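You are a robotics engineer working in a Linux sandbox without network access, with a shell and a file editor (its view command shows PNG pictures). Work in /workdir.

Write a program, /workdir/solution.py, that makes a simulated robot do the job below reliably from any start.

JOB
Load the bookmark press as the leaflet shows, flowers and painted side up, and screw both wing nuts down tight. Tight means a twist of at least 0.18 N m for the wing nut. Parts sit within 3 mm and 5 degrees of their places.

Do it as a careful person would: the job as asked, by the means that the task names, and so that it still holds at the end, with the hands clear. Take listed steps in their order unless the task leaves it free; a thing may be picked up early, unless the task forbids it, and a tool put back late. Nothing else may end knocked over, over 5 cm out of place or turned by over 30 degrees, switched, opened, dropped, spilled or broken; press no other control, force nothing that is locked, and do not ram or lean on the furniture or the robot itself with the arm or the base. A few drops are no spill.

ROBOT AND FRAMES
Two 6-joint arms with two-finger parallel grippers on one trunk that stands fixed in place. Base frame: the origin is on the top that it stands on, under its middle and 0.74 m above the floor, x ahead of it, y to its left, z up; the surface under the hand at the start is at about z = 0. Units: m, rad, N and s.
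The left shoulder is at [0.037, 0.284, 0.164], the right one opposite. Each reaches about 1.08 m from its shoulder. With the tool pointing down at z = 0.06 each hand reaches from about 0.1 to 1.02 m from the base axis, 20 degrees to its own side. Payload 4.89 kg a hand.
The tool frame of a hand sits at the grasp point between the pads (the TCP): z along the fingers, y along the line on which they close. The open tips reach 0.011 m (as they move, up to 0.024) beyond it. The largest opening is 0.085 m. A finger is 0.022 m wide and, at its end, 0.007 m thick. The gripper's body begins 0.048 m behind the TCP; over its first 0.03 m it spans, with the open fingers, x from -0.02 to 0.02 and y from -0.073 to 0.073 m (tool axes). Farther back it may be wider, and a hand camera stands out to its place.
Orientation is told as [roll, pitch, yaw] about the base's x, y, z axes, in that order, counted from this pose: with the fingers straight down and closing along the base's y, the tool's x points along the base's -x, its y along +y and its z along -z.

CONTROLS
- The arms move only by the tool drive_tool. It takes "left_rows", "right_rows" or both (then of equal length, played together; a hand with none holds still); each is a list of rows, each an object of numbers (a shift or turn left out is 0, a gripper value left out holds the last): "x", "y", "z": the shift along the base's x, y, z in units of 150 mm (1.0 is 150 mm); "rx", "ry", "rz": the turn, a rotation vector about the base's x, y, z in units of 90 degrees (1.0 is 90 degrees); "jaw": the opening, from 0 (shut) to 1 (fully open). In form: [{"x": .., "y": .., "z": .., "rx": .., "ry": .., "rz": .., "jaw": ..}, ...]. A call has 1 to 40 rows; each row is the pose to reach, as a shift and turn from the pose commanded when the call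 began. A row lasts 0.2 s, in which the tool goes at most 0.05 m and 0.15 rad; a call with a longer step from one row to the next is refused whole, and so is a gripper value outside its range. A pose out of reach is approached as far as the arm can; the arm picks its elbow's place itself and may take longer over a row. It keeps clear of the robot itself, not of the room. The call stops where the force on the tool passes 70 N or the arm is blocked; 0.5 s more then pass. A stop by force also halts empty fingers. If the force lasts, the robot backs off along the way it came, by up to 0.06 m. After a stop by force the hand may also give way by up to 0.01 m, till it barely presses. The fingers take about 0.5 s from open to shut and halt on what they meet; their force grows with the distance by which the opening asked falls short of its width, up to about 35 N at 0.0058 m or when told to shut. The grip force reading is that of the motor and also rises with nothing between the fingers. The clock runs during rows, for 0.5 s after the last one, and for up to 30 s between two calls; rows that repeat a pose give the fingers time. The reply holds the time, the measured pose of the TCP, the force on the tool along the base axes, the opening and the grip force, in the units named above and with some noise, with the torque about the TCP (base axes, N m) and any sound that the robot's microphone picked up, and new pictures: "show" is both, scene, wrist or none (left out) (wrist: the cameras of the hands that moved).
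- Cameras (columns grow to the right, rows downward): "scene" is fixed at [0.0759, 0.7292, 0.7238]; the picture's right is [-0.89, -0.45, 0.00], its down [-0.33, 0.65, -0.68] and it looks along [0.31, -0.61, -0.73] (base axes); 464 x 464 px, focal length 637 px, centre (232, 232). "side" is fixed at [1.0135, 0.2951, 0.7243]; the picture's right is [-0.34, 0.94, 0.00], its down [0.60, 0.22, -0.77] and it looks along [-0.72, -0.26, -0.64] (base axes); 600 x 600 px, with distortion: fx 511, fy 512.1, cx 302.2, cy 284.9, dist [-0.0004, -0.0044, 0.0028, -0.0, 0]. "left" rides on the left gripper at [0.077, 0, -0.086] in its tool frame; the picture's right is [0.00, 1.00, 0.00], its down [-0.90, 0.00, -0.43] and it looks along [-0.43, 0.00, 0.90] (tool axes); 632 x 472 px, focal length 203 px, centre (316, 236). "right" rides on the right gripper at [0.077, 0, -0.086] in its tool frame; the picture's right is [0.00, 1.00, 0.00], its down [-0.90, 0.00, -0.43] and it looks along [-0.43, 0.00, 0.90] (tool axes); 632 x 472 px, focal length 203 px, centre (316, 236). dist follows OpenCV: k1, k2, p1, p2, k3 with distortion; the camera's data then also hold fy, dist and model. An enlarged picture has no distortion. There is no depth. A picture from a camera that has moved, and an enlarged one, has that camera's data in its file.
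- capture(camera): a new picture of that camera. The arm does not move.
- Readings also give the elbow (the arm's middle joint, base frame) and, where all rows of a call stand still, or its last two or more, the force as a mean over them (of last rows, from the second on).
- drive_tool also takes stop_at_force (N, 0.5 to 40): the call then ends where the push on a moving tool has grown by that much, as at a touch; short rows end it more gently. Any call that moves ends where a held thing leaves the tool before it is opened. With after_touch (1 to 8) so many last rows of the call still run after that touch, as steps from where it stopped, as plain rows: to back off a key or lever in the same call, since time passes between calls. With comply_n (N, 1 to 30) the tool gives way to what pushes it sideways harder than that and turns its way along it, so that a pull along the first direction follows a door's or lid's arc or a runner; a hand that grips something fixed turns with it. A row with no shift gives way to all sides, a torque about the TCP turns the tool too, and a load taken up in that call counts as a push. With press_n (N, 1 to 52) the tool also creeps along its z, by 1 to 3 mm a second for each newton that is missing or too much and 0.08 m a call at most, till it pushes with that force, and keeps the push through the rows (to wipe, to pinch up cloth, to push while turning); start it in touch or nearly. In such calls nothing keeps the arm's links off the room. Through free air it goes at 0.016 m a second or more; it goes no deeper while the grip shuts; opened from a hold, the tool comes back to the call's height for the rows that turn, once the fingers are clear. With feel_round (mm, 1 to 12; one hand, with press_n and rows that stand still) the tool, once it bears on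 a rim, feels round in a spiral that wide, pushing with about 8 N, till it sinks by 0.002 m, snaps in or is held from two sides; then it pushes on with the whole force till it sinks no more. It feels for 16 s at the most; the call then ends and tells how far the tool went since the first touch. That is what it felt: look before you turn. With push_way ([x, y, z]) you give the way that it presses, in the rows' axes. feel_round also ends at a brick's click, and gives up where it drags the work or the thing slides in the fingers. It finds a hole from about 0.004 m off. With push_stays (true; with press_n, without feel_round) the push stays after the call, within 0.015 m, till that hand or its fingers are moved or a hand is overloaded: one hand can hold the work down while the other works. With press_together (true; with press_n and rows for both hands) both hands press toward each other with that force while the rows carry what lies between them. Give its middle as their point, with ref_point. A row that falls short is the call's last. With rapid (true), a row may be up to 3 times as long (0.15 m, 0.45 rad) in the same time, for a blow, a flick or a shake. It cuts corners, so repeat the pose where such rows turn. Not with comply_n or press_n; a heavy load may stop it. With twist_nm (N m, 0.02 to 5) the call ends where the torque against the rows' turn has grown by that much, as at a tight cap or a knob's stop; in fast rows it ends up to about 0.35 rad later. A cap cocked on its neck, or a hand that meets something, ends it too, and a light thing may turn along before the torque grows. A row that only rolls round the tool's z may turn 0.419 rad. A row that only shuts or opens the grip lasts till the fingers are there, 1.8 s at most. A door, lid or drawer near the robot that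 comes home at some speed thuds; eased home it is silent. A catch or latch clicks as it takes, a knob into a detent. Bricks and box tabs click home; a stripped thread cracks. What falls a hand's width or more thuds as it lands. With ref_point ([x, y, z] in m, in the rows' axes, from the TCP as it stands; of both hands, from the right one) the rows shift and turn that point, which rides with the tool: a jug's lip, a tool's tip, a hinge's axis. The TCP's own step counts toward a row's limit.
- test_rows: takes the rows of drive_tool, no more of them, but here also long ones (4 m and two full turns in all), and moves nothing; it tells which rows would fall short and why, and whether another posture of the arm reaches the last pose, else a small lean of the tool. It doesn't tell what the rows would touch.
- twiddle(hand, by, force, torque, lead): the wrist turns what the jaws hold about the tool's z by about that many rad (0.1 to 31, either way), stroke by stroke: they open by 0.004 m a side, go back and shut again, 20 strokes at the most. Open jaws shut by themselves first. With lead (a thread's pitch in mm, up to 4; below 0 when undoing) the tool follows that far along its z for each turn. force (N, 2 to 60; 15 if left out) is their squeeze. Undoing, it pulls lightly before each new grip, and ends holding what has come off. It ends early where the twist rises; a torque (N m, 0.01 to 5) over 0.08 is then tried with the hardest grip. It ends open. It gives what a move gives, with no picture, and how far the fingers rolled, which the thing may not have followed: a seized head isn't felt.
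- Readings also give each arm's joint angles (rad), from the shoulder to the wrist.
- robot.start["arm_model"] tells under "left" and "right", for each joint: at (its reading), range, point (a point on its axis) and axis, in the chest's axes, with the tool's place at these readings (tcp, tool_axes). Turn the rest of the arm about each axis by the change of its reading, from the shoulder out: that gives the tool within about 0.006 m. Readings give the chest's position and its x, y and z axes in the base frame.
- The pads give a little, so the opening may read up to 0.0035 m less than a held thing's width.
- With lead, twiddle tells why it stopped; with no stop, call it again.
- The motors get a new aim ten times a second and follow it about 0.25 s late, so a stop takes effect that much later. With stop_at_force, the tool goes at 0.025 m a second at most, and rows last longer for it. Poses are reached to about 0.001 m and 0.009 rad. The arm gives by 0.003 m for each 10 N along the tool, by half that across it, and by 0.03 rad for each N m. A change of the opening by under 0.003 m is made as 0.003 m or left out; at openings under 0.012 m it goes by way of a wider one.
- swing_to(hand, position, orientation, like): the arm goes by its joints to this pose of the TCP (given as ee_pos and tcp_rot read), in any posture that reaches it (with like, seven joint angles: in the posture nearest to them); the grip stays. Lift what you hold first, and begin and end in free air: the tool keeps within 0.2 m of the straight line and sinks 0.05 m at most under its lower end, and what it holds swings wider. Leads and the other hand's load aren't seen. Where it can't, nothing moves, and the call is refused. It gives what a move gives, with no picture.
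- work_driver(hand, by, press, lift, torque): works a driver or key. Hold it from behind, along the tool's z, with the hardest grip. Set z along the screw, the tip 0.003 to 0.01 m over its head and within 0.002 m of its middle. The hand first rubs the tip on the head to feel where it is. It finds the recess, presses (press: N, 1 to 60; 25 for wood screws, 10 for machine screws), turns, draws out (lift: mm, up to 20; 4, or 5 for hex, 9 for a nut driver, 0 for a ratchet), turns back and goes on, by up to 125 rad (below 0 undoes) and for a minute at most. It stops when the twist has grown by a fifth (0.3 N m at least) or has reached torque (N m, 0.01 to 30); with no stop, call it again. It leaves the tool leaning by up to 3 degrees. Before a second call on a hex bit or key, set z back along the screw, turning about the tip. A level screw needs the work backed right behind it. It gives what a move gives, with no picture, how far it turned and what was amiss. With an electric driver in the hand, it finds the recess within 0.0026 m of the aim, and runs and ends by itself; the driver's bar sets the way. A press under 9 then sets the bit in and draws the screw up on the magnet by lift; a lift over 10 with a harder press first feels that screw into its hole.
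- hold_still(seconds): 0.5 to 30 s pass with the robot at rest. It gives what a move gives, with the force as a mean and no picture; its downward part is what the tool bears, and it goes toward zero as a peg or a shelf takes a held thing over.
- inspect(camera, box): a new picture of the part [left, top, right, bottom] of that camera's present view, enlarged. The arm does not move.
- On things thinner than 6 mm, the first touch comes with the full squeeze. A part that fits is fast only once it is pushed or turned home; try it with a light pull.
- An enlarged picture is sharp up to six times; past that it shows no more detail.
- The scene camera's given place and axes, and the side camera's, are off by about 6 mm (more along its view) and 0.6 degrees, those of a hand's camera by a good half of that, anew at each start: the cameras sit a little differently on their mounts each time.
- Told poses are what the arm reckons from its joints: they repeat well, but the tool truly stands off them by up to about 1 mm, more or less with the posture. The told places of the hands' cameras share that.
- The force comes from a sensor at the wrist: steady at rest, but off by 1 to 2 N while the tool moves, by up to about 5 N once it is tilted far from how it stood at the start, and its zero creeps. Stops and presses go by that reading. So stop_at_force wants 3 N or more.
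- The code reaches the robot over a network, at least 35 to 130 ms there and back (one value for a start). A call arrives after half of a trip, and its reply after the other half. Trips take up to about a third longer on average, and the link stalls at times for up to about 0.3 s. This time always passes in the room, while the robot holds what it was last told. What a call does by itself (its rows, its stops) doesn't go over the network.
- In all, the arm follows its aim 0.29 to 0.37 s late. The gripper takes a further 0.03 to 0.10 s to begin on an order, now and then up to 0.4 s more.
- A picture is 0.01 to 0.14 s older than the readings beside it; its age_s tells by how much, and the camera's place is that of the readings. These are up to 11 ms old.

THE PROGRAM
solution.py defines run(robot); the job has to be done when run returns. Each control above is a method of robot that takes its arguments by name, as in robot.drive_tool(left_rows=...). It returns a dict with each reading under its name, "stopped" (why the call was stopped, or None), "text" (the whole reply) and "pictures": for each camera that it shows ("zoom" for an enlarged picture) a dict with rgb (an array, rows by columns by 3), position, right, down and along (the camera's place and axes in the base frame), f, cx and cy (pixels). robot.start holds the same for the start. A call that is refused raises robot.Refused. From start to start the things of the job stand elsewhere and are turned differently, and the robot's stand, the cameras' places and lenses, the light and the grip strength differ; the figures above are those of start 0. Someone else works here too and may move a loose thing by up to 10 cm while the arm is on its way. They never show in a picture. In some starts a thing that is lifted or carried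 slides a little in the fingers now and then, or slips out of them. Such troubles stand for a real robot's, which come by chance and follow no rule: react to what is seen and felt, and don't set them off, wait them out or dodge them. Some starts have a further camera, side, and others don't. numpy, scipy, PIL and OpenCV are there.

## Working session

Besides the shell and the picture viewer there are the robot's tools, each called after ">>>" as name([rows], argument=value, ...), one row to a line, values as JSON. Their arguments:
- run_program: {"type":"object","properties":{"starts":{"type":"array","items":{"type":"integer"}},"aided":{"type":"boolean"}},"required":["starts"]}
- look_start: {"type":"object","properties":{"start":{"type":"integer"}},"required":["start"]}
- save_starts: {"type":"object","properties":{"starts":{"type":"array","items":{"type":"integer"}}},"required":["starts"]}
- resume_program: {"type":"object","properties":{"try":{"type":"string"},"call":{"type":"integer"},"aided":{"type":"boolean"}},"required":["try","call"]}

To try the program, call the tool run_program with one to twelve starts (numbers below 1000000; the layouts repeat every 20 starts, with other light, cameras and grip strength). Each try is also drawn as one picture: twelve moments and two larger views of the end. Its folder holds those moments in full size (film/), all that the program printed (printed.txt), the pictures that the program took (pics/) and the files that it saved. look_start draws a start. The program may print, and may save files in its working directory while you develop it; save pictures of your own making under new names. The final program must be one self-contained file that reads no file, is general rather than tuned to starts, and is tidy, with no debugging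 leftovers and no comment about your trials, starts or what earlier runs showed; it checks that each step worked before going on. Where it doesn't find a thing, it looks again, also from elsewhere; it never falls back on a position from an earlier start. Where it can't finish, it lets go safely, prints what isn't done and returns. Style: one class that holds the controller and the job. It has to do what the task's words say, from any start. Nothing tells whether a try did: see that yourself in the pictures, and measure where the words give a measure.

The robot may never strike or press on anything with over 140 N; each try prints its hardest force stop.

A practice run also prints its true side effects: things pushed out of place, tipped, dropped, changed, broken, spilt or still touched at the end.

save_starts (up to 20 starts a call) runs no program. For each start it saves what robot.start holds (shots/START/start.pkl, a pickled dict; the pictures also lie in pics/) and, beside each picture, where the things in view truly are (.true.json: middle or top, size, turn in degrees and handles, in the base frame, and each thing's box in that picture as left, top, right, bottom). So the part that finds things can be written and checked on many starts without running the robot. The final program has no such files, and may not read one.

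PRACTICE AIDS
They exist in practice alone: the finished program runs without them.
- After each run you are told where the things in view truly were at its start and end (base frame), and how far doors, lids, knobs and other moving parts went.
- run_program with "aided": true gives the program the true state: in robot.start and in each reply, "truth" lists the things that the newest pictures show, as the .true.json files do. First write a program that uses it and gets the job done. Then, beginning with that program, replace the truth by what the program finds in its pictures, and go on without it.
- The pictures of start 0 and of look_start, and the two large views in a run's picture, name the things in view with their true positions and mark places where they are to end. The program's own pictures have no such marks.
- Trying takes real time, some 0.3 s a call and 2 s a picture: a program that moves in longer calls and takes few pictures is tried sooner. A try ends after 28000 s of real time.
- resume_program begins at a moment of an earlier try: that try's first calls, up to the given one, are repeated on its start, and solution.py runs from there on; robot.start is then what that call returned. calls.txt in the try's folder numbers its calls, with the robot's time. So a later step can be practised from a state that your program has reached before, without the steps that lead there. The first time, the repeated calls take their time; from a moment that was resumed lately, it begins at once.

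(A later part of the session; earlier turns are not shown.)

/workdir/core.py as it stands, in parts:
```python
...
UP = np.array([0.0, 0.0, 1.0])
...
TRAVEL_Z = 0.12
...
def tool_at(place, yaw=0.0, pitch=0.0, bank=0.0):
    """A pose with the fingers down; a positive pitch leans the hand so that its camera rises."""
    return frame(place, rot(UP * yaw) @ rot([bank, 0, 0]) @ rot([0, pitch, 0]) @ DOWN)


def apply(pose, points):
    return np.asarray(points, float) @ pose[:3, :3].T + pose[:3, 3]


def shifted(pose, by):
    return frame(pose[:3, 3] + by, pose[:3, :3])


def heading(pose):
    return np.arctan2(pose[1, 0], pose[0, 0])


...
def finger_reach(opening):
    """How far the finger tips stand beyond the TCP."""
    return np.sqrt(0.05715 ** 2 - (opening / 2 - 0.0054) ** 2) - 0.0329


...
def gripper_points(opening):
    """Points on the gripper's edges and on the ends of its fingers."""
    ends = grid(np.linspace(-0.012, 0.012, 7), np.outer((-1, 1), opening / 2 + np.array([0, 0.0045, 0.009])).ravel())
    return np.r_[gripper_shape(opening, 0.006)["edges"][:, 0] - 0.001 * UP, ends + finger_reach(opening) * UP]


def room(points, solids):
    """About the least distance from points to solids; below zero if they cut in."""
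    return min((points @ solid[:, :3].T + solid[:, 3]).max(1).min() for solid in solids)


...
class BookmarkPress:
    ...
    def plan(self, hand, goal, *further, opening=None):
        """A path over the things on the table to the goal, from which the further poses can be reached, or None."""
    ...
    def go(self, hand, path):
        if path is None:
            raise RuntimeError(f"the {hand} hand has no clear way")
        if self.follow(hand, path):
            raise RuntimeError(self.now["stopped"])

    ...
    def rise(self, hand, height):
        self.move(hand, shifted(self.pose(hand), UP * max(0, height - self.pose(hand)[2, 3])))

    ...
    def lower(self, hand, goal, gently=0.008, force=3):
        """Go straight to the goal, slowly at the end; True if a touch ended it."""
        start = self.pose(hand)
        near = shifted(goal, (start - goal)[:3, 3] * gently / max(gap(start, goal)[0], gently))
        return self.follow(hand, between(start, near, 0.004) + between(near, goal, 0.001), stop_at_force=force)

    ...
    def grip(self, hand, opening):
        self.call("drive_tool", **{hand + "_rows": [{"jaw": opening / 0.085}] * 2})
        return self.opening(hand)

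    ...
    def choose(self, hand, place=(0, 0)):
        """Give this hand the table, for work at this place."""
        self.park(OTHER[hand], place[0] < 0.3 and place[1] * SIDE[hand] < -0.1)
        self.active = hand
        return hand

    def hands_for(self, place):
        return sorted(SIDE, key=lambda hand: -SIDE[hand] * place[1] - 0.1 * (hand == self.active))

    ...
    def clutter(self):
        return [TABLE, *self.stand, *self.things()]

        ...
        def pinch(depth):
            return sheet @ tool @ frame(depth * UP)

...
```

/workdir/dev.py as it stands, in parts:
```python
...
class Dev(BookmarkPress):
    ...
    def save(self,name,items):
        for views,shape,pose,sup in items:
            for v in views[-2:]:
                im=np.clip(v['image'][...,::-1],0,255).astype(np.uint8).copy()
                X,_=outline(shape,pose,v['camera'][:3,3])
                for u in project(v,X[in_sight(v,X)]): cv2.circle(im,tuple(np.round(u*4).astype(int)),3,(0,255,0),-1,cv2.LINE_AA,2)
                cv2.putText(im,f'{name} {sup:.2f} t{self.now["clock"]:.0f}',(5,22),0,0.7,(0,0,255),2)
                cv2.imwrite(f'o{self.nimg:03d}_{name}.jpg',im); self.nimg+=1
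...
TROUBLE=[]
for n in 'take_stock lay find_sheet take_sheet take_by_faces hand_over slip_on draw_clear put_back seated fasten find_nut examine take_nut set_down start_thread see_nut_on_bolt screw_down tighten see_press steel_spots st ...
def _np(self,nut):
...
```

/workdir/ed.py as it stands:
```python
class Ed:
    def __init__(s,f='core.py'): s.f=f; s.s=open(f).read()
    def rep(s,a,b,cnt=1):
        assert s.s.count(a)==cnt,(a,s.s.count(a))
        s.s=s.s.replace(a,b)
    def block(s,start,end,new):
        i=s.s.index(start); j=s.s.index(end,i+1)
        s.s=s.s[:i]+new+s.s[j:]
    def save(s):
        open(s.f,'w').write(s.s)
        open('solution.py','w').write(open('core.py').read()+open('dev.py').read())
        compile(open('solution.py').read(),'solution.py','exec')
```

>>> run_program(starts=[821,823,828,833,834,835,836,838], aided=true)

```text
start 821: the program ran to its end; ended at 1691 s after 1144 calls; force stops 0; side effects: none; picture: runs/077_start821/film.png
truly, at the start (base frame, m): bookmark press base middle [0.302, 0.061, 0.031], turned -112.0 degrees; corrugated card middle [0.313, 0.275, 0.021], turned 0.0 degrees; pansy blotter middle [0.334, -0.338, 0.022], turned 4.0 degrees; corrugated card middle [0.329, -0.254, 0.021], turned 4.0 degrees; daisy blotter middle [0.314, 0.443, 0.022], turned 0.0 degrees; corrugated card middle [0.314, 0.359, 0.021], turned 0.0 degrees; painted press board middle [0.324, -0.17, 0.025], turned 4.0 degrees; wing nut middle [0.102, 0.225, 0.007], turned -131.0 degrees; wing nut middle [0.37, -0.081, 0.007], turned 98.0 degrees; bookmark press leaflet middle [0.563, 0.036, 0.133], turned -88.0 degrees; brush washer plug middle [0.774, 0.2, 0.06], turned 90.0 degrees; pencil sharpener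 crank middle [0.887, -0.21, 0.119], turned to -0.0 degrees (shut 0.0, open 360.0); card rest board middle [0.281, 0.359, 0.01], turned -90.0 degrees; blotter rest board middle [0.296, -0.256, 0.01], turned -86.0 degrees; brush washer cord middle [0.813, 0.195, 0.009]; bud vase middle [0.8, 0.0, 0.067], turned 0.0 degrees
truly, at the end (base frame, m): bookmark press base middle [0.302, 0.061, 0.031], turned -112.0 degrees; corrugated card middle [0.301, 0.061, 0.04], turned 68.0 degrees; pansy blotter middle [0.301, 0.062, 0.026], turned 68.0 degrees; corrugated card middle [0.302, 0.062, 0.022], turned 67.0 degrees; daisy blotter middle [0.302, 0.062, 0.035], turned 67.0 degrees; corrugated card middle [0.302, 0.062, 0.031], turned 68.0 degrees; painted press board middle [0.301, 0.062, 0.048], turned 68.0 degrees; wing nut middle [0.331, 0.134, 0.063], turned 135.0 degrees; wing nut middle [0.272, -0.011, 0.063], turned -42.0 degrees
truly, parts that move: pencil sharpener crank turns from 0 (shut) to 360 (open) degrees: -0 at the start, -0 to -0 on the way, -0 at the end
The press is loaded and both wing nuts are tight.
257 slip_on: row 7 (left hand): SLIP; the commande; 628 set_down: row 24 (left hand): SLIP; the comman; 709 take_nut: the wing nut is no longer where it w; 823 take_nut: the right hand does not hold its par; 866 take_nut: the left hand does not hold its part; 1404 start_thread: row 11 (right hand): SLIP; the

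start 823: the program ran to its end; ended at 1536 s after 1084 calls; force stops 0; side effects: none; picture: runs/077_start823/film.png
truly, at the start (base frame, m): bookmark press base middle [0.352, 0.046, 0.031], turned 134.0 degrees; corrugated card middle [0.337, 0.251, 0.021], turned 0.0 degrees; pansy blotter middle [0.379, -0.305, 0.022], turned 15.0 degrees; corrugated card middle [0.357, -0.224, 0.021], turned 15.0 degrees; daisy blotter middle [0.336, 0.419, 0.022], turned 0.0 degrees; corrugated card middle [0.336, 0.335, 0.021], turned 0.0 degrees; painted press board middle [0.335, -0.143, 0.025], turned 15.0 degrees; wing nut middle [0.171, 0.272, 0.016], turned -18.0 degrees; wing nut middle [0.162, -0.167, 0.016], turned -58.0 degrees; bookmark press leaflet middle [0.61, 0.073, 0.133], turned -89.0 degrees; brush washer plug middle [0.824, 0.2, 0.06], turned 90.0 degrees; blotter rest board middle [0.325, -0.233, 0.01], turned -75.0 degrees; brush washer cord middle [0.863, 0.195, 0.009]; pencil sharpener crank middle [0.937, -0.21, 0.119], turned to -0.0 degrees (shut 0.0, open 360.0); card rest board middle [0.303, 0.335, 0.01], turned -90.0 degrees; brush washer bowl middle [0.96, 0.202, 0.083], turned 90.0 degrees
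truly, at the end (base frame, m): bookmark press base middle [0.354, 0.046, 0.031], turned 135.0 degrees; corrugated card middle [0.355, 0.046, 0.031], turned -45.0 degrees; pansy blotter middle [0.353, 0.046, 0.026], turned -45.0 degrees; corrugated card middle [0.354, 0.045, 0.022], turned -45.0 degrees; daisy blotter middle [0.354, 0.045, 0.035], turned -45.0 degrees; corrugated card middle [0.354, 0.045, 0.04], turned -45.0 degrees; painted press board middle [0.354, 0.046, 0.048], turned -46.0 degrees; wing nut middle [0.299, 0.102, 0.063], turned -46.0 degrees; wing nut middle [0.409, -0.009, 0.063], turned 131.0 degrees
truly, parts that move: pencil sharpener crank turns from 0 (shut) to 360 (open) degrees: -0 at the start, -0 to -0 on the way, -0 at the end
The press is loaded and both wing nuts are tight.
134 slip_on: row 10 (right hand): SLIP; the comman; 176 slip_on: row 9 (left hand): SLIP; the commande; 560 take_nut: row 4 (right hand): SLIP; the comman; 598 take_nut: row 3 (right hand): SLIP; the comman; 703 take_nut: the right hand does not hold its par; 843 take_nut: the wing nut is no longer where it w

start 828: the program ran to its end; ended at 1254 s after 904 calls; force stops 0; side effects: none; picture: runs/077_start828/film.png
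truly, at the start (base frame, m): bookmark press base middle [0.261, -0.128, 0.031], turned -155.0 degrees; corrugated card middle [0.332, 0.104, 0.021], turned 6.0 degrees; pansy blotter middle [0.317, -0.481, 0.022], turned -6.0 degrees; corrugated card middle [0.325, -0.397, 0.021], turned -6.0 degrees; daisy blotter middle [0.316, 0.271, 0.022], turned 6.0 degrees; corrugated card middle [0.324, 0.187, 0.021], turned 6.0 degrees; painted press board middle [0.333, -0.313, 0.025], turned -6.0 degrees; wing nut middle [0.361, 0.004, 0.007], turned -10.0 degrees; wing nut middle [0.196, -0.42, 0.016], turned -82.0 degrees; bookmark press leaflet middle [0.568, -0.1, 0.133], turned -91.0 degrees; bud vase middle [0.8, -0.15, 0.067], turned 0.0 degrees; blotter rest board middle [0.292, -0.394, 0.01], turned -96.0 degrees; brush washer bowl middle [0.91, 0.052, 0.083], turned 90.0 degrees; brush washer scrub mat middle [0.91, 0.05, 0.057], turned to -0.0 degrees (shut 0.0, open 360.0)
truly, at the end (base frame, m): bookmark press base middle [0.262, -0.128, 0.031], turned -158.0 degrees; corrugated card middle [0.262, -0.128, 0.031], turned 22.0 degrees; pansy blotter middle [0.261, -0.128, 0.026], turned 22.0 degrees; corrugated card middle [0.261, -0.127, 0.022], turned 22.0 degrees; daisy blotter middle [0.261, -0.127, 0.035], turned 22.0 degrees; corrugated card middle [0.262, -0.128, 0.04], turned 22.0 degrees; painted press board middle [0.261, -0.128, 0.048], turned 22.0 degrees; wing nut middle [0.19, -0.157, 0.063], turned -46.0 degrees; wing nut middle [0.334, -0.099, 0.063], turned -46.0 degrees
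truly, parts that move: brush washer scrub mat turns from 0 (shut) to 360 (open) degrees: -0 at the start, -0 to -0 on the way, -0 at the end; mailer right inner wall turns from 90 (shut) to 0 (open) degrees: 0 at the start, 0 to 0 on the way, 0 at the end
The press is loaded and both wing nuts are tight.
421 slip_on: row 6 (right hand): SLIP; the command; 569 set_down: row 17 (left hand): SLIP; the comman; 987 see_held_nut: the wing nut is not seen in the

start 833: the program ran to its end; ended at 1096 s after 778 calls; force stops 0; side effects: none; picture: runs/077_start833/film.png
truly, at the start (base frame, m): bookmark press base middle [0.332, 0.079, 0.031], turned -82.0 degrees; corrugated card middle [0.376, 0.26, 0.021], turned -1.0 degrees; pansy blotter middle [0.363, -0.317, 0.022], turned 20.0 degrees; corrugated card middle [0.334, -0.238, 0.021], turned 20.0 degrees; daisy blotter middle [0.378, 0.428, 0.022], turned -1.0 degrees; corrugated card middle [0.377, 0.344, 0.021], turned -1.0 degrees; painted press board middle [0.306, -0.159, 0.025], turned 20.0 degrees; wing nut middle [0.172, 0.196, 0.007], turned 88.0 degrees; wing nut middle [0.239, -0.349, 0.016], turned 21.0 degrees; bookmark press leaflet middle [0.611, 0.044, 0.133], turned -90.0 degrees; blotter rest board middle [0.303, -0.249, 0.01], turned -70.0 degrees; card rest board middle [0.344, 0.344, 0.01], turned -91.0 degrees; bud vase middle [0.85, 0.0, 0.067], turned 0.0 degrees; lid rest board middle [0.555, 0.15, -0.164], turned -90.0 degrees; lantern base middle [0.632, -0.36, -0.163], turned -90.0 degrees
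truly, at the end (base frame, m): bookmark press base middle [0.334, 0.077, 0.031], turned -83.0 degrees; corrugated card middle [0.335, 0.077, 0.04], turned -83.0 degrees; pansy blotter middle [0.334, 0.077, 0.026], turned -84.0 degrees; corrugated card middle [0.335, 0.077, 0.022], turned -83.0 degrees; daisy blotter middle [0.335, 0.077, 0.035], turned -83.0 degrees; corrugated card middle [0.334, 0.076, 0.031], turned -83.0 degrees; painted press board middle [0.335, 0.078, 0.048], turned -83.0 degrees; wing nut middle [0.326, 0.155, 0.063], turned -48.0 degrees; wing nut middle [0.343, 0.0, 0.063], turned -49.0 degrees; card rest board middle [0.344, 0.344, 0.01], turned -91.0 degrees
The press is loaded and both wing nuts are tight.
813 take_nut: the left hand does not hold its part

start 834: the program ran to its end; ended at 1126 s after 814 calls; force stops 0; side effects: none; picture: runs/077_start834/film.png
truly, at the start (base frame, m): bookmark press base middle [0.275, -0.003, 0.031], turned 23.0 degrees; corrugated card middle [0.323, 0.201, 0.021], turned -4.0 degrees; pansy blotter middle [0.329, -0.387, 0.022], turned 5.0 degrees; corrugated card middle [0.321, -0.304, 0.021], turned 5.0 degrees; daisy blotter middle [0.335, 0.369, 0.022], turned -4.0 degrees; corrugated card middle [0.329, 0.285, 0.021], turned -4.0 degrees; painted press board middle [0.314, -0.22, 0.025], turned 5.0 degrees; wing nut middle [0.195, 0.397, 0.016], turned 29.0 degrees; wing nut middle [0.119, -0.14, 0.007], turned 66.0 degrees; bookmark press leaflet middle [0.565, -0.002, 0.133], turned -92.0 degrees; brush washer plug middle [0.774, 0.15, 0.06], turned 90.0 degrees; brush washer cord middle [0.813, 0.145, 0.009]; card rest board middle [0.296, 0.287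, 0.01], turned -94.0 degrees; bud vase middle [0.8, -0.05, 0.067], turned 0.0 degrees; blotter rest board middle [0.289, -0.306, 0.01], turned -85.0 degrees; brush washer bowl middle [0.91, 0.152, 0.083], turned 90.0 degrees
truly, at the end (base frame, m): bookmark press base middle [0.275, -0.002, 0.031], turned 22.0 degrees; corrugated card middle [0.274, -0.003, 0.031], turned 22.0 degrees; pansy blotter middle [0.274, -0.002, 0.026], turned 22.0 degrees; corrugated card middle [0.274, -0.003, 0.022], turned 22.0 degrees; daisy blotter middle [0.274, -0.002, 0.035], turned 22.0 degrees; corrugated card middle [0.274, -0.003, 0.04], turned 22.0 degrees; painted press board middle [0.274, -0.002, 0.048], turned 22.0 degrees; wing nut middle [0.347, 0.027, 0.063], turned -51.0 degrees; wing nut middle [0.202, -0.031, 0.063], turned -53.0 degrees
The press is loaded and both wing nuts are tight.

start 835: the program ran to its end; ended at 1070 s after 753 calls; force stops 0; side effects: none; picture: runs/077_start835/film.png
truly, at the start (base frame, m): bookmark press base middle [0.273, 0.019, 0.031], turned 37.0 degrees; corrugated card middle [0.371, 0.247, 0.021], turned 2.0 degrees; pansy blotter middle [0.368, -0.319, 0.022], turned 4.0 degrees; corrugated card middle [0.362, -0.235, 0.021], turned 4.0 degrees; daisy blotter middle [0.365, 0.415, 0.022], turned 2.0 degrees; corrugated card middle [0.368, 0.331, 0.021], turned 2.0 degrees; painted press board middle [0.357, -0.152, 0.025], turned 4.0 degrees; wing nut middle [0.423, 0.473, 0.007], turned -22.0 degrees; wing nut middle [0.213, -0.34, 0.016], turned -10.0 degrees; bookmark press leaflet middle [0.597, 0.019, 0.133], turned -91.0 degrees; blotter rest board middle [0.329, -0.238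, 0.01], turned -86.0 degrees; brush washer plug middle [0.824, 0.2, 0.06], turned 90.0 degrees; card rest board middle [0.335, 0.33, 0.01], turned -88.0 degrees
truly, at the end (base frame, m): bookmark press base middle [0.273, 0.019, 0.031], turned 36.0 degrees; corrugated card middle [0.273, 0.019, 0.031], turned 36.0 degrees; pansy blotter middle [0.273, 0.019, 0.026], turned 36.0 degrees; corrugated card middle [0.273, 0.018, 0.022], turned 36.0 degrees; daisy blotter middle [0.273, 0.019, 0.035], turned 36.0 degrees; corrugated card middle [0.273, 0.019, 0.04], turned 36.0 degrees; painted press board middle [0.273, 0.019, 0.048], turned 36.0 degrees; wing nut middle [0.21, -0.027, 0.063], turned -43.0 degrees; wing nut middle [0.336, 0.065, 0.063], turned 134.0 degrees; card rest board middle [0.335, 0.33, 0.01], turned -88.0 degrees
The press is loaded and both wing nuts are tight.

start 836: the program ran to its end; ended at 1221 s after 1002 calls; force stops 0; side effects: none; picture: runs/077_start836/film.png
truly, at the start (base frame, m): bookmark press base middle [0.294, 0.111, 0.031], turned 143.0 degrees; corrugated card middle [0.305, 0.299, 0.021], turned -4.0 degrees; pansy blotter middle [0.324, -0.263, 0.022], turned 14.0 degrees; corrugated card middle [0.305, -0.181, 0.021], turned 14.0 degrees; daisy blotter middle [0.318, 0.467, 0.022], turned -4.0 degrees; corrugated card middle [0.311, 0.383, 0.021], turned -4.0 degrees; painted press board middle [0.285, -0.1, 0.025], turned 14.0 degrees; wing nut middle [0.168, 0.342, 0.016], turned -74.0 degrees; wing nut middle [0.111, -0.112, 0.016], turned -52.0 degrees; brush washer plug middle [0.774, 0.25, 0.06], turned 90.0 degrees; brush washer cord middle [0.813, 0.245, 0.009];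 brush washer bowl middle [0.91, 0.252, 0.083], turned 90.0 degrees; brush washer scrub mat middle [0.91, 0.25, 0.057], turned to -0.0 degrees (shut 0.0, open 360.0); bookmark press leaflet middle [0.567, 0.098, 0.133], turned -91.0 degrees; paint palette middle [0.85, 0.48, 0.006], turned 12.0 degrees; brush washer middle [0.929, 0.25, 0.026], turned 90.0 degrees
truly, at the end (base frame, m): bookmark press base middle [0.297, 0.111, 0.031], turned 142.0 degrees; corrugated card middle [0.298, 0.111, 0.04], turned -38.0 degrees; pansy blotter middle [0.297, 0.111, 0.026], turned -38.0 degrees; corrugated card middle [0.298, 0.111, 0.022], turned -38.0 degrees; daisy blotter middle [0.298, 0.111, 0.035], turned -38.0 degrees; corrugated card middle [0.298, 0.11, 0.031], turned -38.0 degrees; painted press board middle [0.298, 0.111, 0.048], turned -38.0 degrees; wing nut middle [0.236, 0.159, 0.063], turned -43.0 degrees; wing nut middle [0.359, 0.063, 0.063], turned -49.0 degrees
truly, parts that move: brush washer scrub mat turns from 0 (shut) to 360 (open) degrees: -0 at the start, -0 to -0 on the way, -0 at the end
The press is loaded and both wing nuts are tight.
634 see_held_nut: the wing nut is not seen in the ; 775 fasten: the wing nut could not be stood up

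start 838: the program ran to its end; ended at 1304 s after 877 calls; force stops 0; side effects: none; picture: runs/077_start838/film.png
truly, at the start (base frame, m): bookmark press base middle [0.317, 0.001, 0.031], turned 125.0 degrees; corrugated card middle [0.309, 0.182, 0.021], turned 5.0 degrees; pansy blotter middle [0.338, -0.369, 0.022], turned 0.0 degrees; corrugated card middle [0.338, -0.285, 0.021], turned 0.0 degrees; daisy blotter middle [0.293, 0.349, 0.022], turned 5.0 degrees; corrugated card middle [0.301, 0.265, 0.021], turned 5.0 degrees; painted press board middle [0.338, -0.201, 0.025], turned 0.0 degrees; wing nut middle [0.12, 0.19, 0.007], turned 161.0 degrees; wing nut middle [0.115, -0.17, 0.007], turned 121.0 degrees; bookmark press leaflet middle [0.565, -0.04, 0.133], turned -91.0 degrees; pencil sharpener crank middle [0.887, -0.26, 0.119], turned to -0.0 degrees (shut 0.0, open 360.0); brush washer plug middle [0.774, 0.15, 0.06], turned 90.0 degrees; blotter rest board middle [0.305, -0.285, 0.01], turned -90.0 degrees; brush washer cord middle [0.813, 0.145, 0.009]; bud vase middle [0.8, -0.05, 0.067], turned 0.0 degrees; card rest board middle [0.268, 0.262, 0.01], turned -85.0 degrees
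truly, at the end (base frame, m): bookmark press base middle [0.319, 0.001, 0.031], turned 125.0 degrees; corrugated card middle [0.32, 0.001, 0.031], turned -55.0 degrees; pansy blotter middle [0.319, 0.001, 0.026], turned -55.0 degrees; corrugated card middle [0.318, 0.001, 0.022], turned -55.0 degrees; daisy blotter middle [0.319, 0.0, 0.035], turned -55.0 degrees; corrugated card middle [0.319, 0.002, 0.04], turned -55.0 degrees; painted press board middle [0.319, 0.001, 0.048], turned -55.0 degrees; wing nut middle [0.364, -0.063, 0.063], turned -44.0 degrees; wing nut middle [0.274, 0.065, 0.063], turned -48.0 degrees
truly, parts that move: pencil sharpener crank turns from 0 (shut) to 360 (open) degrees: -0 at the start, -0 to -0 on the way, -0 at the end
The press is loaded and both wing nuts are tight.
352 slip_on: row 9 (left hand): SLIP; the commande; 569 set_down: row 28 (right hand): SLIP; the comma
```

```bash
cd /workdir; for s in 821 823 833 834 835 836 838 828; do echo "== $s"; grep -E "take_nut|set_down|pinches|HOLD 0.0[0-3]|!!!|start_thread" runs/077_start$s/log.txt | grep -v "HOLD 0.05" | awk '/take_nut/{f=1} f' | cut -c1-130 | sed 's/^ *//' | head -70; done
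```

```text
== 821
542.9 take_nut [102.2 224.2 6.9 h-130.4 t89.0]
pinches 36 [(17, 111), (21, 101), (28, 91), (46, 141)] roll 1
HOLD 0.0324 26.2 4.5
-> take_nut  (left [-10.2 -0.1 17.0 h-91.0 t69.5])  
576.0 set_down left [-10.2 -0.1 17.0 h-91.0 t69.5]
598.4 take_nut [306.9 441.6 15.8 h-177.5 t89.9]
pinches 14 [(41, 90), (70, 100), (73, 90), (73, 90)] roll 20
HOLD 0.0317 26.5 4.6
-> take_nut  (left [-7.0 -0.1 17.2 h-89.6 t89.8])  
621.9 set_down left [-7.0 -0.1 17.2 h-89.6 t89.8]
!!! 627.9 set_down stopped in row 24 (left hand): the held thing left the tool; the commanded pose is now the measured one
696.9 take_nut [369.3 -80.7 6.9 h98.7 t89.1]
pinches 32 [(17, 111), (21, 101), (28, 91), (53, 126)] roll 1
!!! 709.3 take_nut the wing nut is no longer where it was
793.2 take_nut [358.2 465.9 17.9 h124.1 t80.0]
pinches 16 [(70, 150), (97, 135), (110, 99), (112, 119)] roll -28
HOLD 0.0059 0.0 3.9
!!! 823.0 take_nut the right hand does not hold its part
844.4 take_nut [346.7 456.2 15.9 h86.7 t89.5]
pinches 3 [(174, 91), (260, 91), (285, 100)] roll -19
HOLD 0.0056 0.1 3.8
!!! 866.3 take_nut the left hand does not hold its part
881.6 take_nut [365.3 453.2 18.2 h168.1 t178.6]
pinches 16 [(149, 1), (151, 1), (247, 11), (251, 9)] roll 1
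HOLD 0.0324 26.4 4.4
-> take_nut  (left [-0.8 -0.1 14.9 h90.0 t0.7])  
904.5 set_down left [-0.8 -0.1 14.9 h90.0 t0.7]
929.9 take_nut [301.6 380.2 14.5 h179.8 t117.8]
pinches 16 [(81, 82), (118, 62), (119, 62), (140, 72)] roll -1
HOLD 0.0324 26.1 4.6
-> take_nut  (left [1.6 -0.1 20.9 h-89.9 t82.1])  
954.2 set_down left [1.6 -0.1 20.9 h-89.9 t82.1]
978.4 take_nut [308.1 427.2 18.4 h87.8 t4.5]
pinches 36 [(-96, 175), (-96, 175), (-66, 175), (-66, 175)] roll -4
HOLD 0.0317 26.1 4.4
-> take_nut  (left [-0.3 0.8 20.6 h90.6 t172.9])  
998.2 set_down left [-0.3 0.8 20.6 h90.6 t172.9]
1086.6 take_nut [302.6 431.4 18.4 h90.4 t4.2]
pinches 36 [(-96, 176), (-96, 176), (-66, 176), (-66, 176)] roll -4
HOLD 0.032 25.9 4.4
-> take_nut  (left [-0.0 -0.0 21.5 h90.2 t179.0])  
1106.7 start_thread left [-0.0 -0.0 21.5 h90.2 t179.0]
1383.4 take_nut [450.8 -47.5 8.9 h126.1 t0.3]
pinches 8 [(-10, 180), (-10, 180), (38, 130), (60, 145)] roll 0
HOLD 0.032 25.9 4.6
-> take_nut  (right [-6.1 -0.1 23.8 h79.2 t179.2])  
1400.8 start_thread right [-6.1 -0.1 23.8 h79.2 t179.2]
!!! 1404.4 start_thread stopped in row 11 (right hand): the held thing left the tool; the commanded pose is now the measured on
1417.9 take_nut [288.6 13.2 63.0 h117.7 t0.8]
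pinches 36 [(-96, 179), (-96, 179), (-66, 179), (-66, 179)] roll 1
HOLD 0.032 26.3 3.9
-> take_nut  (right [0.2 -0.0 22.4 h90.3 t179.7])  
1438.0 start_thread right [0.2 -0.0 22.4 h90.3 t179.7]
== 823
535.2 take_nut [141.1 -170.4 6.8 h98.7 t90.2]
pinches 16 [(36, 90), (52, 100), (68, 90), (68, 90)] roll 17
HOLD 0.0055 0.1 4.5
!!! 560.2 take_nut stopped in row 4 (right hand): the held thing left the tool; the commanded pose is now the measured one
578.2 take_nut [157.1 -166.5 8.0 h61.3 t81.4]
pinches 0 [] roll 25
HOLD 0.0064 0.1 4.1
!!! 597.8 take_nut stopped in row 3 (right hand): the held thing left the tool; the commanded pose is now the measured one
679.9 take_nut [155.9 -168.9 8.0 h109.7 t91.2]
pinches 0 [] roll 16
HOLD 0.0087 19.9 3.2
!!! 703.4 take_nut the right hand does not hold its part
787.4 take_nut [168.1 272.4 15.9 h-18.4 t88.9]
pinches 20 [(63, 91), (152, 91), (164, 101), (185, 91)] roll 21
HOLD 0.0128 26.6 5.6
-> take_nut  (right [-7.6 -0.2 15.9 h-90.6 t92.3])  
815.5 set_down right [-7.6 -0.2 15.9 h-90.6 t92.3]
838.0 take_nut [376.0 -307.6 18.0 h159.2 t0.5]
pinches 36 [(-96, 179), (-96, 179), (-66, 179), (-66, 179)] roll 0
!!! 843.4 take_nut the wing nut is no longer where it was
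909.4 take_nut [156.2 -163.8 6.2 h133.9 t105.1]
pinches 0 [] roll 5
HOLD 0.0304 26.2 4.4
-> take_nut  (right [-3.2 -2.1 17.5 h62.8 t76.5])  
929.8 set_down right [-3.2 -2.1 17.5 h62.8 t76.5]
950.4 take_nut [376.0 -304.1 14.4 h23.1 t118.0]
pinches 16 [(80, 82), (118, 62), (118, 62), (138, 72)] roll 0
HOLD 0.0325 26.2 4.5
-> take_nut  (right [1.3 0.0 20.9 h-90.1 t81.7])  
971.2 set_down right [1.3 0.0 20.9 h-90.1 t81.7]
993.9 take_nut [378.5 -305.4 18.0 h89.2 t0.9]
pinches 36 [(-96, 179), (-96, 179), (-66, 179), (-66, 179)] roll 0
HOLD 0.0319 26.2 4.1
-> take_nut  (right [0.3 -0.1 22.1 h90.4 t178.8])  
1012.8 start_thread right [0.3 -0.1 22.1 h90.4 t178.8]
1258.8 take_nut [367.9 -231.4 17.9 h172.1 t0.3]
pinches 36 [(-96, 180), (-96, 180), (-66, 180), (-66, 180)] roll 0
HOLD 0.0319 26.5 4.3
-> take_nut  (right [-0.3 -0.1 22.5 h90.4 t178.5])  
1280.5 start_thread right [-0.3 -0.1 22.5 h90.4 t178.5]
== 833
464.9 take_nut [171.6 196.2 6.9 h88.6 t89.1]
pinches 36 [(17, 111), (21, 101), (28, 91), (46, 141)] roll -1
HOLD 0.0321 22.4 4.4
-> take_nut  (left [-5.3 -0.2 19.0 h-89.7 t99.5])  
490.5 set_down left [-5.3 -0.2 19.0 h-89.7 t99.5]
516.5 take_nut [371.1 428.0 18.0 h89.9 t1.0]
pinches 36 [(-96, 179), (-96, 179), (-66, 179), (-66, 179)] roll 1
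HOLD 0.0321 22.5 4.0
-> take_nut  (left [0.7 -0.1 21.8 h90.0 t179.0])  
535.4 start_thread left [0.7 -0.1 21.8 h90.0 t179.0]
785.4 take_nut [240.3 -347.3 15.8 h20.2 t90.1]
pinches 16 [(38, 90), (60, 100), (70, 90), (70, 90)] roll -18
HOLD 0.0051 0.5 3.3
!!! 812.8 take_nut the left hand does not hold its part
832.5 take_nut [245.8 -328.5 17.9 h53.1 t0.4]
pinches 36 [(-93, 180), (-93, 180), (-33, 180), (-33, 180)] roll 0
HOLD 0.0321 22.3 4.4
-> take_nut  (left [0.4 -0.1 21.7 h89.8 t178.6])  
859.5 start_thread left [0.4 -0.1 21.7 h89.8 t178.6]
== 834
467.1 take_nut [118.4 -140.8 6.8 h67.0 t90.6]
pinches 36 [(17, 109), (23, 99), (29, 89), (50, 139)] roll -2
HOLD 0.0319 23.5 4.2
-> take_nut  (right [-0.8 -0.2 20.1 h-89.3 t109.2])  
489.3 set_down right [-0.8 -0.2 20.1 h-89.3 t109.2]
513.8 take_nut [320.2 -387.9 18.0 h88.8 t1.3]
pinches 36 [(-96, 179), (-96, 179), (-66, 179), (-66, 179)] roll 1
HOLD 0.0319 23.8 4.3
-> take_nut  (right [-0.4 -0.1 21.8 h88.8 t178.6])  
533.2 start_thread right [-0.4 -0.1 21.8 h88.8 t178.6]
537.5 set_down right [-1.2 -0.8 21.4 h88.8 t171.9]
557.7 take_nut [320.3 -389.7 18.2 h90.0 t2.9]
pinches 36 [(-97, 177), (-97, 177), (-67, 177), (-67, 177)] roll 1
HOLD 0.0319 25.1 4.3
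-> take_nut  (right [-0.6 -0.0 22.0 h89.4 t178.6])  
577.1 start_thread right [-0.6 -0.0 22.0 h89.4 t178.6]
817.8 take_nut [197.0 397.4 15.8 h28.7 t90.7]
pinches 16 [(40, 89), (64, 99), (72, 89), (72, 89)] roll -19
HOLD 0.0304 24.8 4.5
-> take_nut  (right [-2.0 -1.2 18.3 h-75.1 t100.0])  
847.3 set_down right [-2.0 -1.2 18.3 h-75.1 t100.0]
871.5 take_nut [320.4 -390.2 17.9 h65.6 t0.3]
pinches 36 [(-96, 180), (-96, 180), (-66, 180), (-66, 180)] roll 0
HOLD 0.0319 23.3 4.1
-> take_nut  (right [0.4 -0.0 22.8 h89.8 t179.3])  
891.1 start_thread right [0.4 -0.0 22.8 h89.8 t179.3]
== 835
458.1 take_nut [215.1 -340.5 15.9 h-9.6 t89.4]
pinches 20 [(36, 91), (53, 101), (68, 91), (68, 91)] roll -18
HOLD 0.0315 32.5 4.4
-> take_nut  (left [-6.4 -0.0 16.7 h-88.6 t89.9])  
486.1 set_down left [-6.4 -0.0 16.7 h-88.6 t89.9]
509.0 take_nut [361.4 415.4 18.0 h69.3 t1.0]
pinches 36 [(-96, 179), (-96, 179), (-66, 179), (-66, 179)] roll -1
HOLD 0.0319 32.4 4.3
-> take_nut  (left [0.2 0.0 22.2 h-90.6 t179.5])  
531.0 start_thread left [0.2 0.0 22.2 h-90.6 t179.5]
777.8 take_nut [423.3 473.5 7.1 h-22.2 t88.1]
pinches 13 [(67, 112), (71, 102), (94, 142), (129, 126)] roll 0
HOLD 0.0315 31.8 4.5
-> take_nut  (left [-1.4 -0.9 20.4 h-81.1 t109.9])  
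798.0 set_down left [-1.4 -0.9 20.4 h-81.1 t109.9]
820.0 take_nut [356.4 413.6 18.0 h90.6 t1.2]
pinches 36 [(-96, 179), (-96, 179), (-66, 179), (-66, 179)] roll 1
HOLD 0.0319 31.8 4.5
-> take_nut  (left [0.7 -0.0 21.3 h90.0 t179.2])  
839.2 start_thread left [0.7 -0.0 21.3 h90.0 t179.2]
== 836
446.8 take_nut [167.3 343.9 15.9 h-74.6 t89.1]
pinches 20 [(34, 91), (50, 101), (67, 91), (67, 91)] roll 18
HOLD 0.0268 33.0 4.3
-> take_nut  (left [-0.0 -2.5 23.9 h58.4 t70.8])  
493.4 set_down left [-0.0 -2.5 23.9 h58.4 t70.8]
516.8 take_nut [318.6 478.5 14.4 h61.3 t118.1]
pinches 16 [(81, 82), (118, 62), (118, 62), (139, 52)] roll 0
HOLD 0.0324 34.1 4.3
-> take_nut  (left [1.0 -0.1 21.3 h-89.7 t82.3])  
538.1 set_down left [1.0 -0.1 21.3 h-89.7 t82.3]
612.0 take_nut [109.4 -108.7 15.8 h-52.3 t89.5]
pinches 22 [(34, 101), (36, 91), (53, 111), (59, 110)] roll 22
HOLD 0.0149 25.2 5.0
!!! 633.5 see_held_nut the wing nut is not seen in the hand
-> take_nut  (right [-7.1 0.1 18.3 h-93.9 t100.3])  
633.5 set_down right [-7.1 0.1 18.3 h-93.9 t100.3]
655.6 take_nut [304.2 -273.9 14.5 h-102.5 t118.2]
pinches 9 [(82, 82), (132, 62), (133, 62), (142, 72)] roll -1
HOLD 0.0324 33.6 4.1
-> take_nut  (right [1.0 -0.0 18.7 h-90.4 t61.8])  
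675.3 set_down right [1.0 -0.0 18.7 h-90.4 t61.8]
693.7 take_nut [317.5 -263.8 14.4 h-179.8 t118.2]
pinches 16 [(81, 82), (118, 62), (118, 62), (139, 52)] roll 0
HOLD 0.0324 34.0 4.4
-> take_nut  (right [1.0 0.0 21.6 h-90.2 t82.3])  
716.1 set_down right [1.0 0.0 21.6 h-90.2 t82.3]
738.0 take_nut [320.8 -264.2 18.0 h90.1 t0.5]
pinches 36 [(-96, 179), (-96, 179), (-66, 179), (-66, 179)] roll 0
HOLD 0.0319 33.7 4.2
-> take_nut  (right [-0.1 -0.1 22.3 h89.6 t178.6])  
756.4 start_thread right [-0.1 -0.1 22.3 h89.6 t178.6]
!!! 774.9 fasten the wing nut could not be stood up
1000.5 take_nut [314.3 467.6 18.0 h90.1 t1.3]
pinches 36 [(-96, 179), (-96, 179), (-66, 179), (-66, 179)] roll 0
HOLD 0.0319 33.8 3.9
-> take_nut  (left [-0.2 -0.1 22.5 h90.9 t179.5])  
1017.6 start_thread left [-0.2 -0.1 22.5 h90.9 t179.5]
== 838
534.5 take_nut [115.0 -170.2 6.8 h121.0 t91.4]
pinches 36 [(18, 109), (23, 99), (30, 89), (50, 139)] roll 1
HOLD 0.0319 39.2 4.8
-> take_nut  (right [-1.3 -0.2 20.5 h-90.4 t109.5])  
562.6 set_down right [-1.3 -0.2 20.5 h-90.4 t109.5]
!!! 569.4 set_down stopped in row 28 (right hand): the held thing left the tool; the commanded pose is now the measured one
638.1 take_nut [120.9 189.2 6.9 h160.3 t88.9]
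pinches 0 [] roll -18
HOLD 0.0133 40.1 5.5
-> take_nut  (right [1.2 4.7 16.4 h45.1 t116.5])  
668.4 set_down right [1.2 4.7 16.4 h45.1 t116.5]
693.7 take_nut [335.6 -356.6 14.5 h113.5 t117.6]
pinches 17 [(79, 82), (117, 62), (118, 62), (136, 72)] roll 0
HOLD 0.0325 38.8 4.7
-> take_nut  (right [1.1 -0.3 21.5 h-89.3 t84.1])  
719.7 set_down right [1.1 -0.3 21.5 h-89.3 t84.1]
745.0 take_nut [334.5 -368.6 18.0 h89.2 t0.7]
pinches 36 [(-96, 179), (-96, 179), (-66, 179), (-66, 179)] roll 0
HOLD 0.0319 38.8 4.6
-> take_nut  (right [0.1 -0.2 21.6 h89.2 t178.8])  
765.2 start_thread right [0.1 -0.2 21.6 h89.2 t178.8]
1020.4 take_nut [233.1 -309.8 18.0 h35.3 t0.9]
pinches 36 [(-96, 179), (-96, 179), (-66, 179), (-66, 179)] roll -1
HOLD 0.0319 39.0 4.3
-> take_nut  (left [0.1 -0.3 22.3 h91.0 t179.4])  
1049.2 start_thread left [0.1 -0.3 22.3 h91.0 t179.4]
== 828
533.6 take_nut [196.1 -417.9 15.9 h-82.3 t89.5]
pinches 20 [(36, 90), (54, 100), (68, 90), (68, 90)] roll 18
HOLD 0.0317 35.9 4.4
-> take_nut  (left [11.8 0.2 16.6 h93.9 t81.3])  
564.4 set_down left [11.8 0.2 16.6 h93.9 t81.3]
!!! 568.6 set_down stopped in row 17 (left hand): the held thing left the tool; the commanded pose is now the measured one
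633.3 take_nut [360.9 3.5 7.0 h-10.3 t88.6]
pinches 33 [(17, 111), (20, 101), (27, 91), (52, 126)] roll 0
HOLD 0.032 36.5 4.7
-> take_nut  (right [-5.5 -0.2 18.2 h-90.6 t100.0])  
654.7 set_down right [-5.5 -0.2 18.2 h-90.6 t100.0]
676.9 take_nut [310.3 -476.9 18.0 h91.0 t1.1]
pinches 36 [(-96, 179), (-96, 179), (-66, 179), (-66, 179)] roll 1
HOLD 0.032 36.9 4.3
-> take_nut  (right [-0.2 -0.3 22.4 h89.9 t179.2])  
695.4 start_thread right [-0.2 -0.3 22.4 h89.9 t179.2]
928.8 take_nut [259.3 93.7 14.4 h118.0 t118.1]
pinches 0 [] roll 0
HOLD 0.0317 37.2 4.4
-> take_nut  (left [-3.1 -1.3 18.0 h76.3 t62.9])  
948.0 set_down left [-3.1 -1.3 18.0 h76.3 t62.9]
967.1 take_nut [308.7 270.8 14.4 h14.0 t117.9]
pinches 16 [(80, 82), (117, 62), (118, 62), (138, 72)] roll 0
HOLD 0.0317 37.5 4.5
!!! 987.3 see_held_nut the wing nut is not seen in the hand
-> take_nut  (left [1.3 0.7 21.2 h-89.7 t81.8])  
987.3 set_down left [1.3 0.7 21.2 h-89.7 t81.8]
1010.1 take_nut [312.6 273.0 17.9 h92.6 t0.4]
pinches 36 [(-96, 180), (-96, 180), (-66, 180), (-66, 180)] roll 0
HOLD 0.032 37.0 4.2
-> take_nut  (left [0.4 -0.0 22.2 h90.6 t179.7])  
1025.4 start_thread left [0.4 -0.0 22.2 h90.6 t179.7]
```

```bash
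cd /workdir; cp core.py v/core_077.py; cat > e1.py <<'EOF'
from ed import Ed
e=Ed()
e.rep('''    def take_nut(self, nut):
''','''    def level_nut(self, nut):
        """Press a nut that has rolled onto one wing down onto both, lest it spring out of a pinch. True if done."""
        if abs(nut[2, 2]) > 0.15 or not 0.15 < abs(nut[2, 0]) < 0.45:
            return False
        opening, place = 0.018, np.r_[apply(nut, 0.015 * UP)[:2], nut[2, 3] - 0.0035]
        for hand, turn in itertools.product(self.hands_for(place), (-np.pi / 2, np.pi / 2)):
            tool = tool_at(place + UP * finger_reach(opening), heading(nut) + turn)
            if room(apply(tool, gripper_points(opening)), self.clutter()) < 0.001:
                continue
            path = self.plan(self.choose(hand, place), shifted(tool, 0.025 * UP), tool, opening=opening)
            if path:
                self.grip(hand, opening)
                self.go(hand, path)
                self.lower(hand, tool, 0.012)
                self.rise(hand, TRAVEL_Z)
                return True
        return False

    def take_nut(self, nut):
''')
e.rep('''        for _ in range(6):
            for end in set(self.nuts) - self.tight:''','''        pressed = False
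        for _ in range(9):
            for end in set(self.nuts) - self.tight:''')
e.rep('''                continue
            hand, held = self.take_nut(nut)
''','''                continue
            pressed = not pressed and self.level_nut(nut)
            if pressed:
                continue
            hand, held = self.take_nut(nut)
''')
e.save()
EOF
sed -i 's/ take_nut set_down start_thread/ level_nut take_nut set_down start_thread/' dev.py; python3 e1.py; awk 'length>120' core.py; grep -n level_nut solution.py | cut -c1-150
```

```text
1393:    def level_nut(self, nut):
1614:            pressed = not pressed and self.level_nut(nut)
1733:for n in 'take_stock lay find_sheet take_sheet take_by_faces hand_over slip_on draw_clear put_back seated fasten find_nut examine level_nut take_
```

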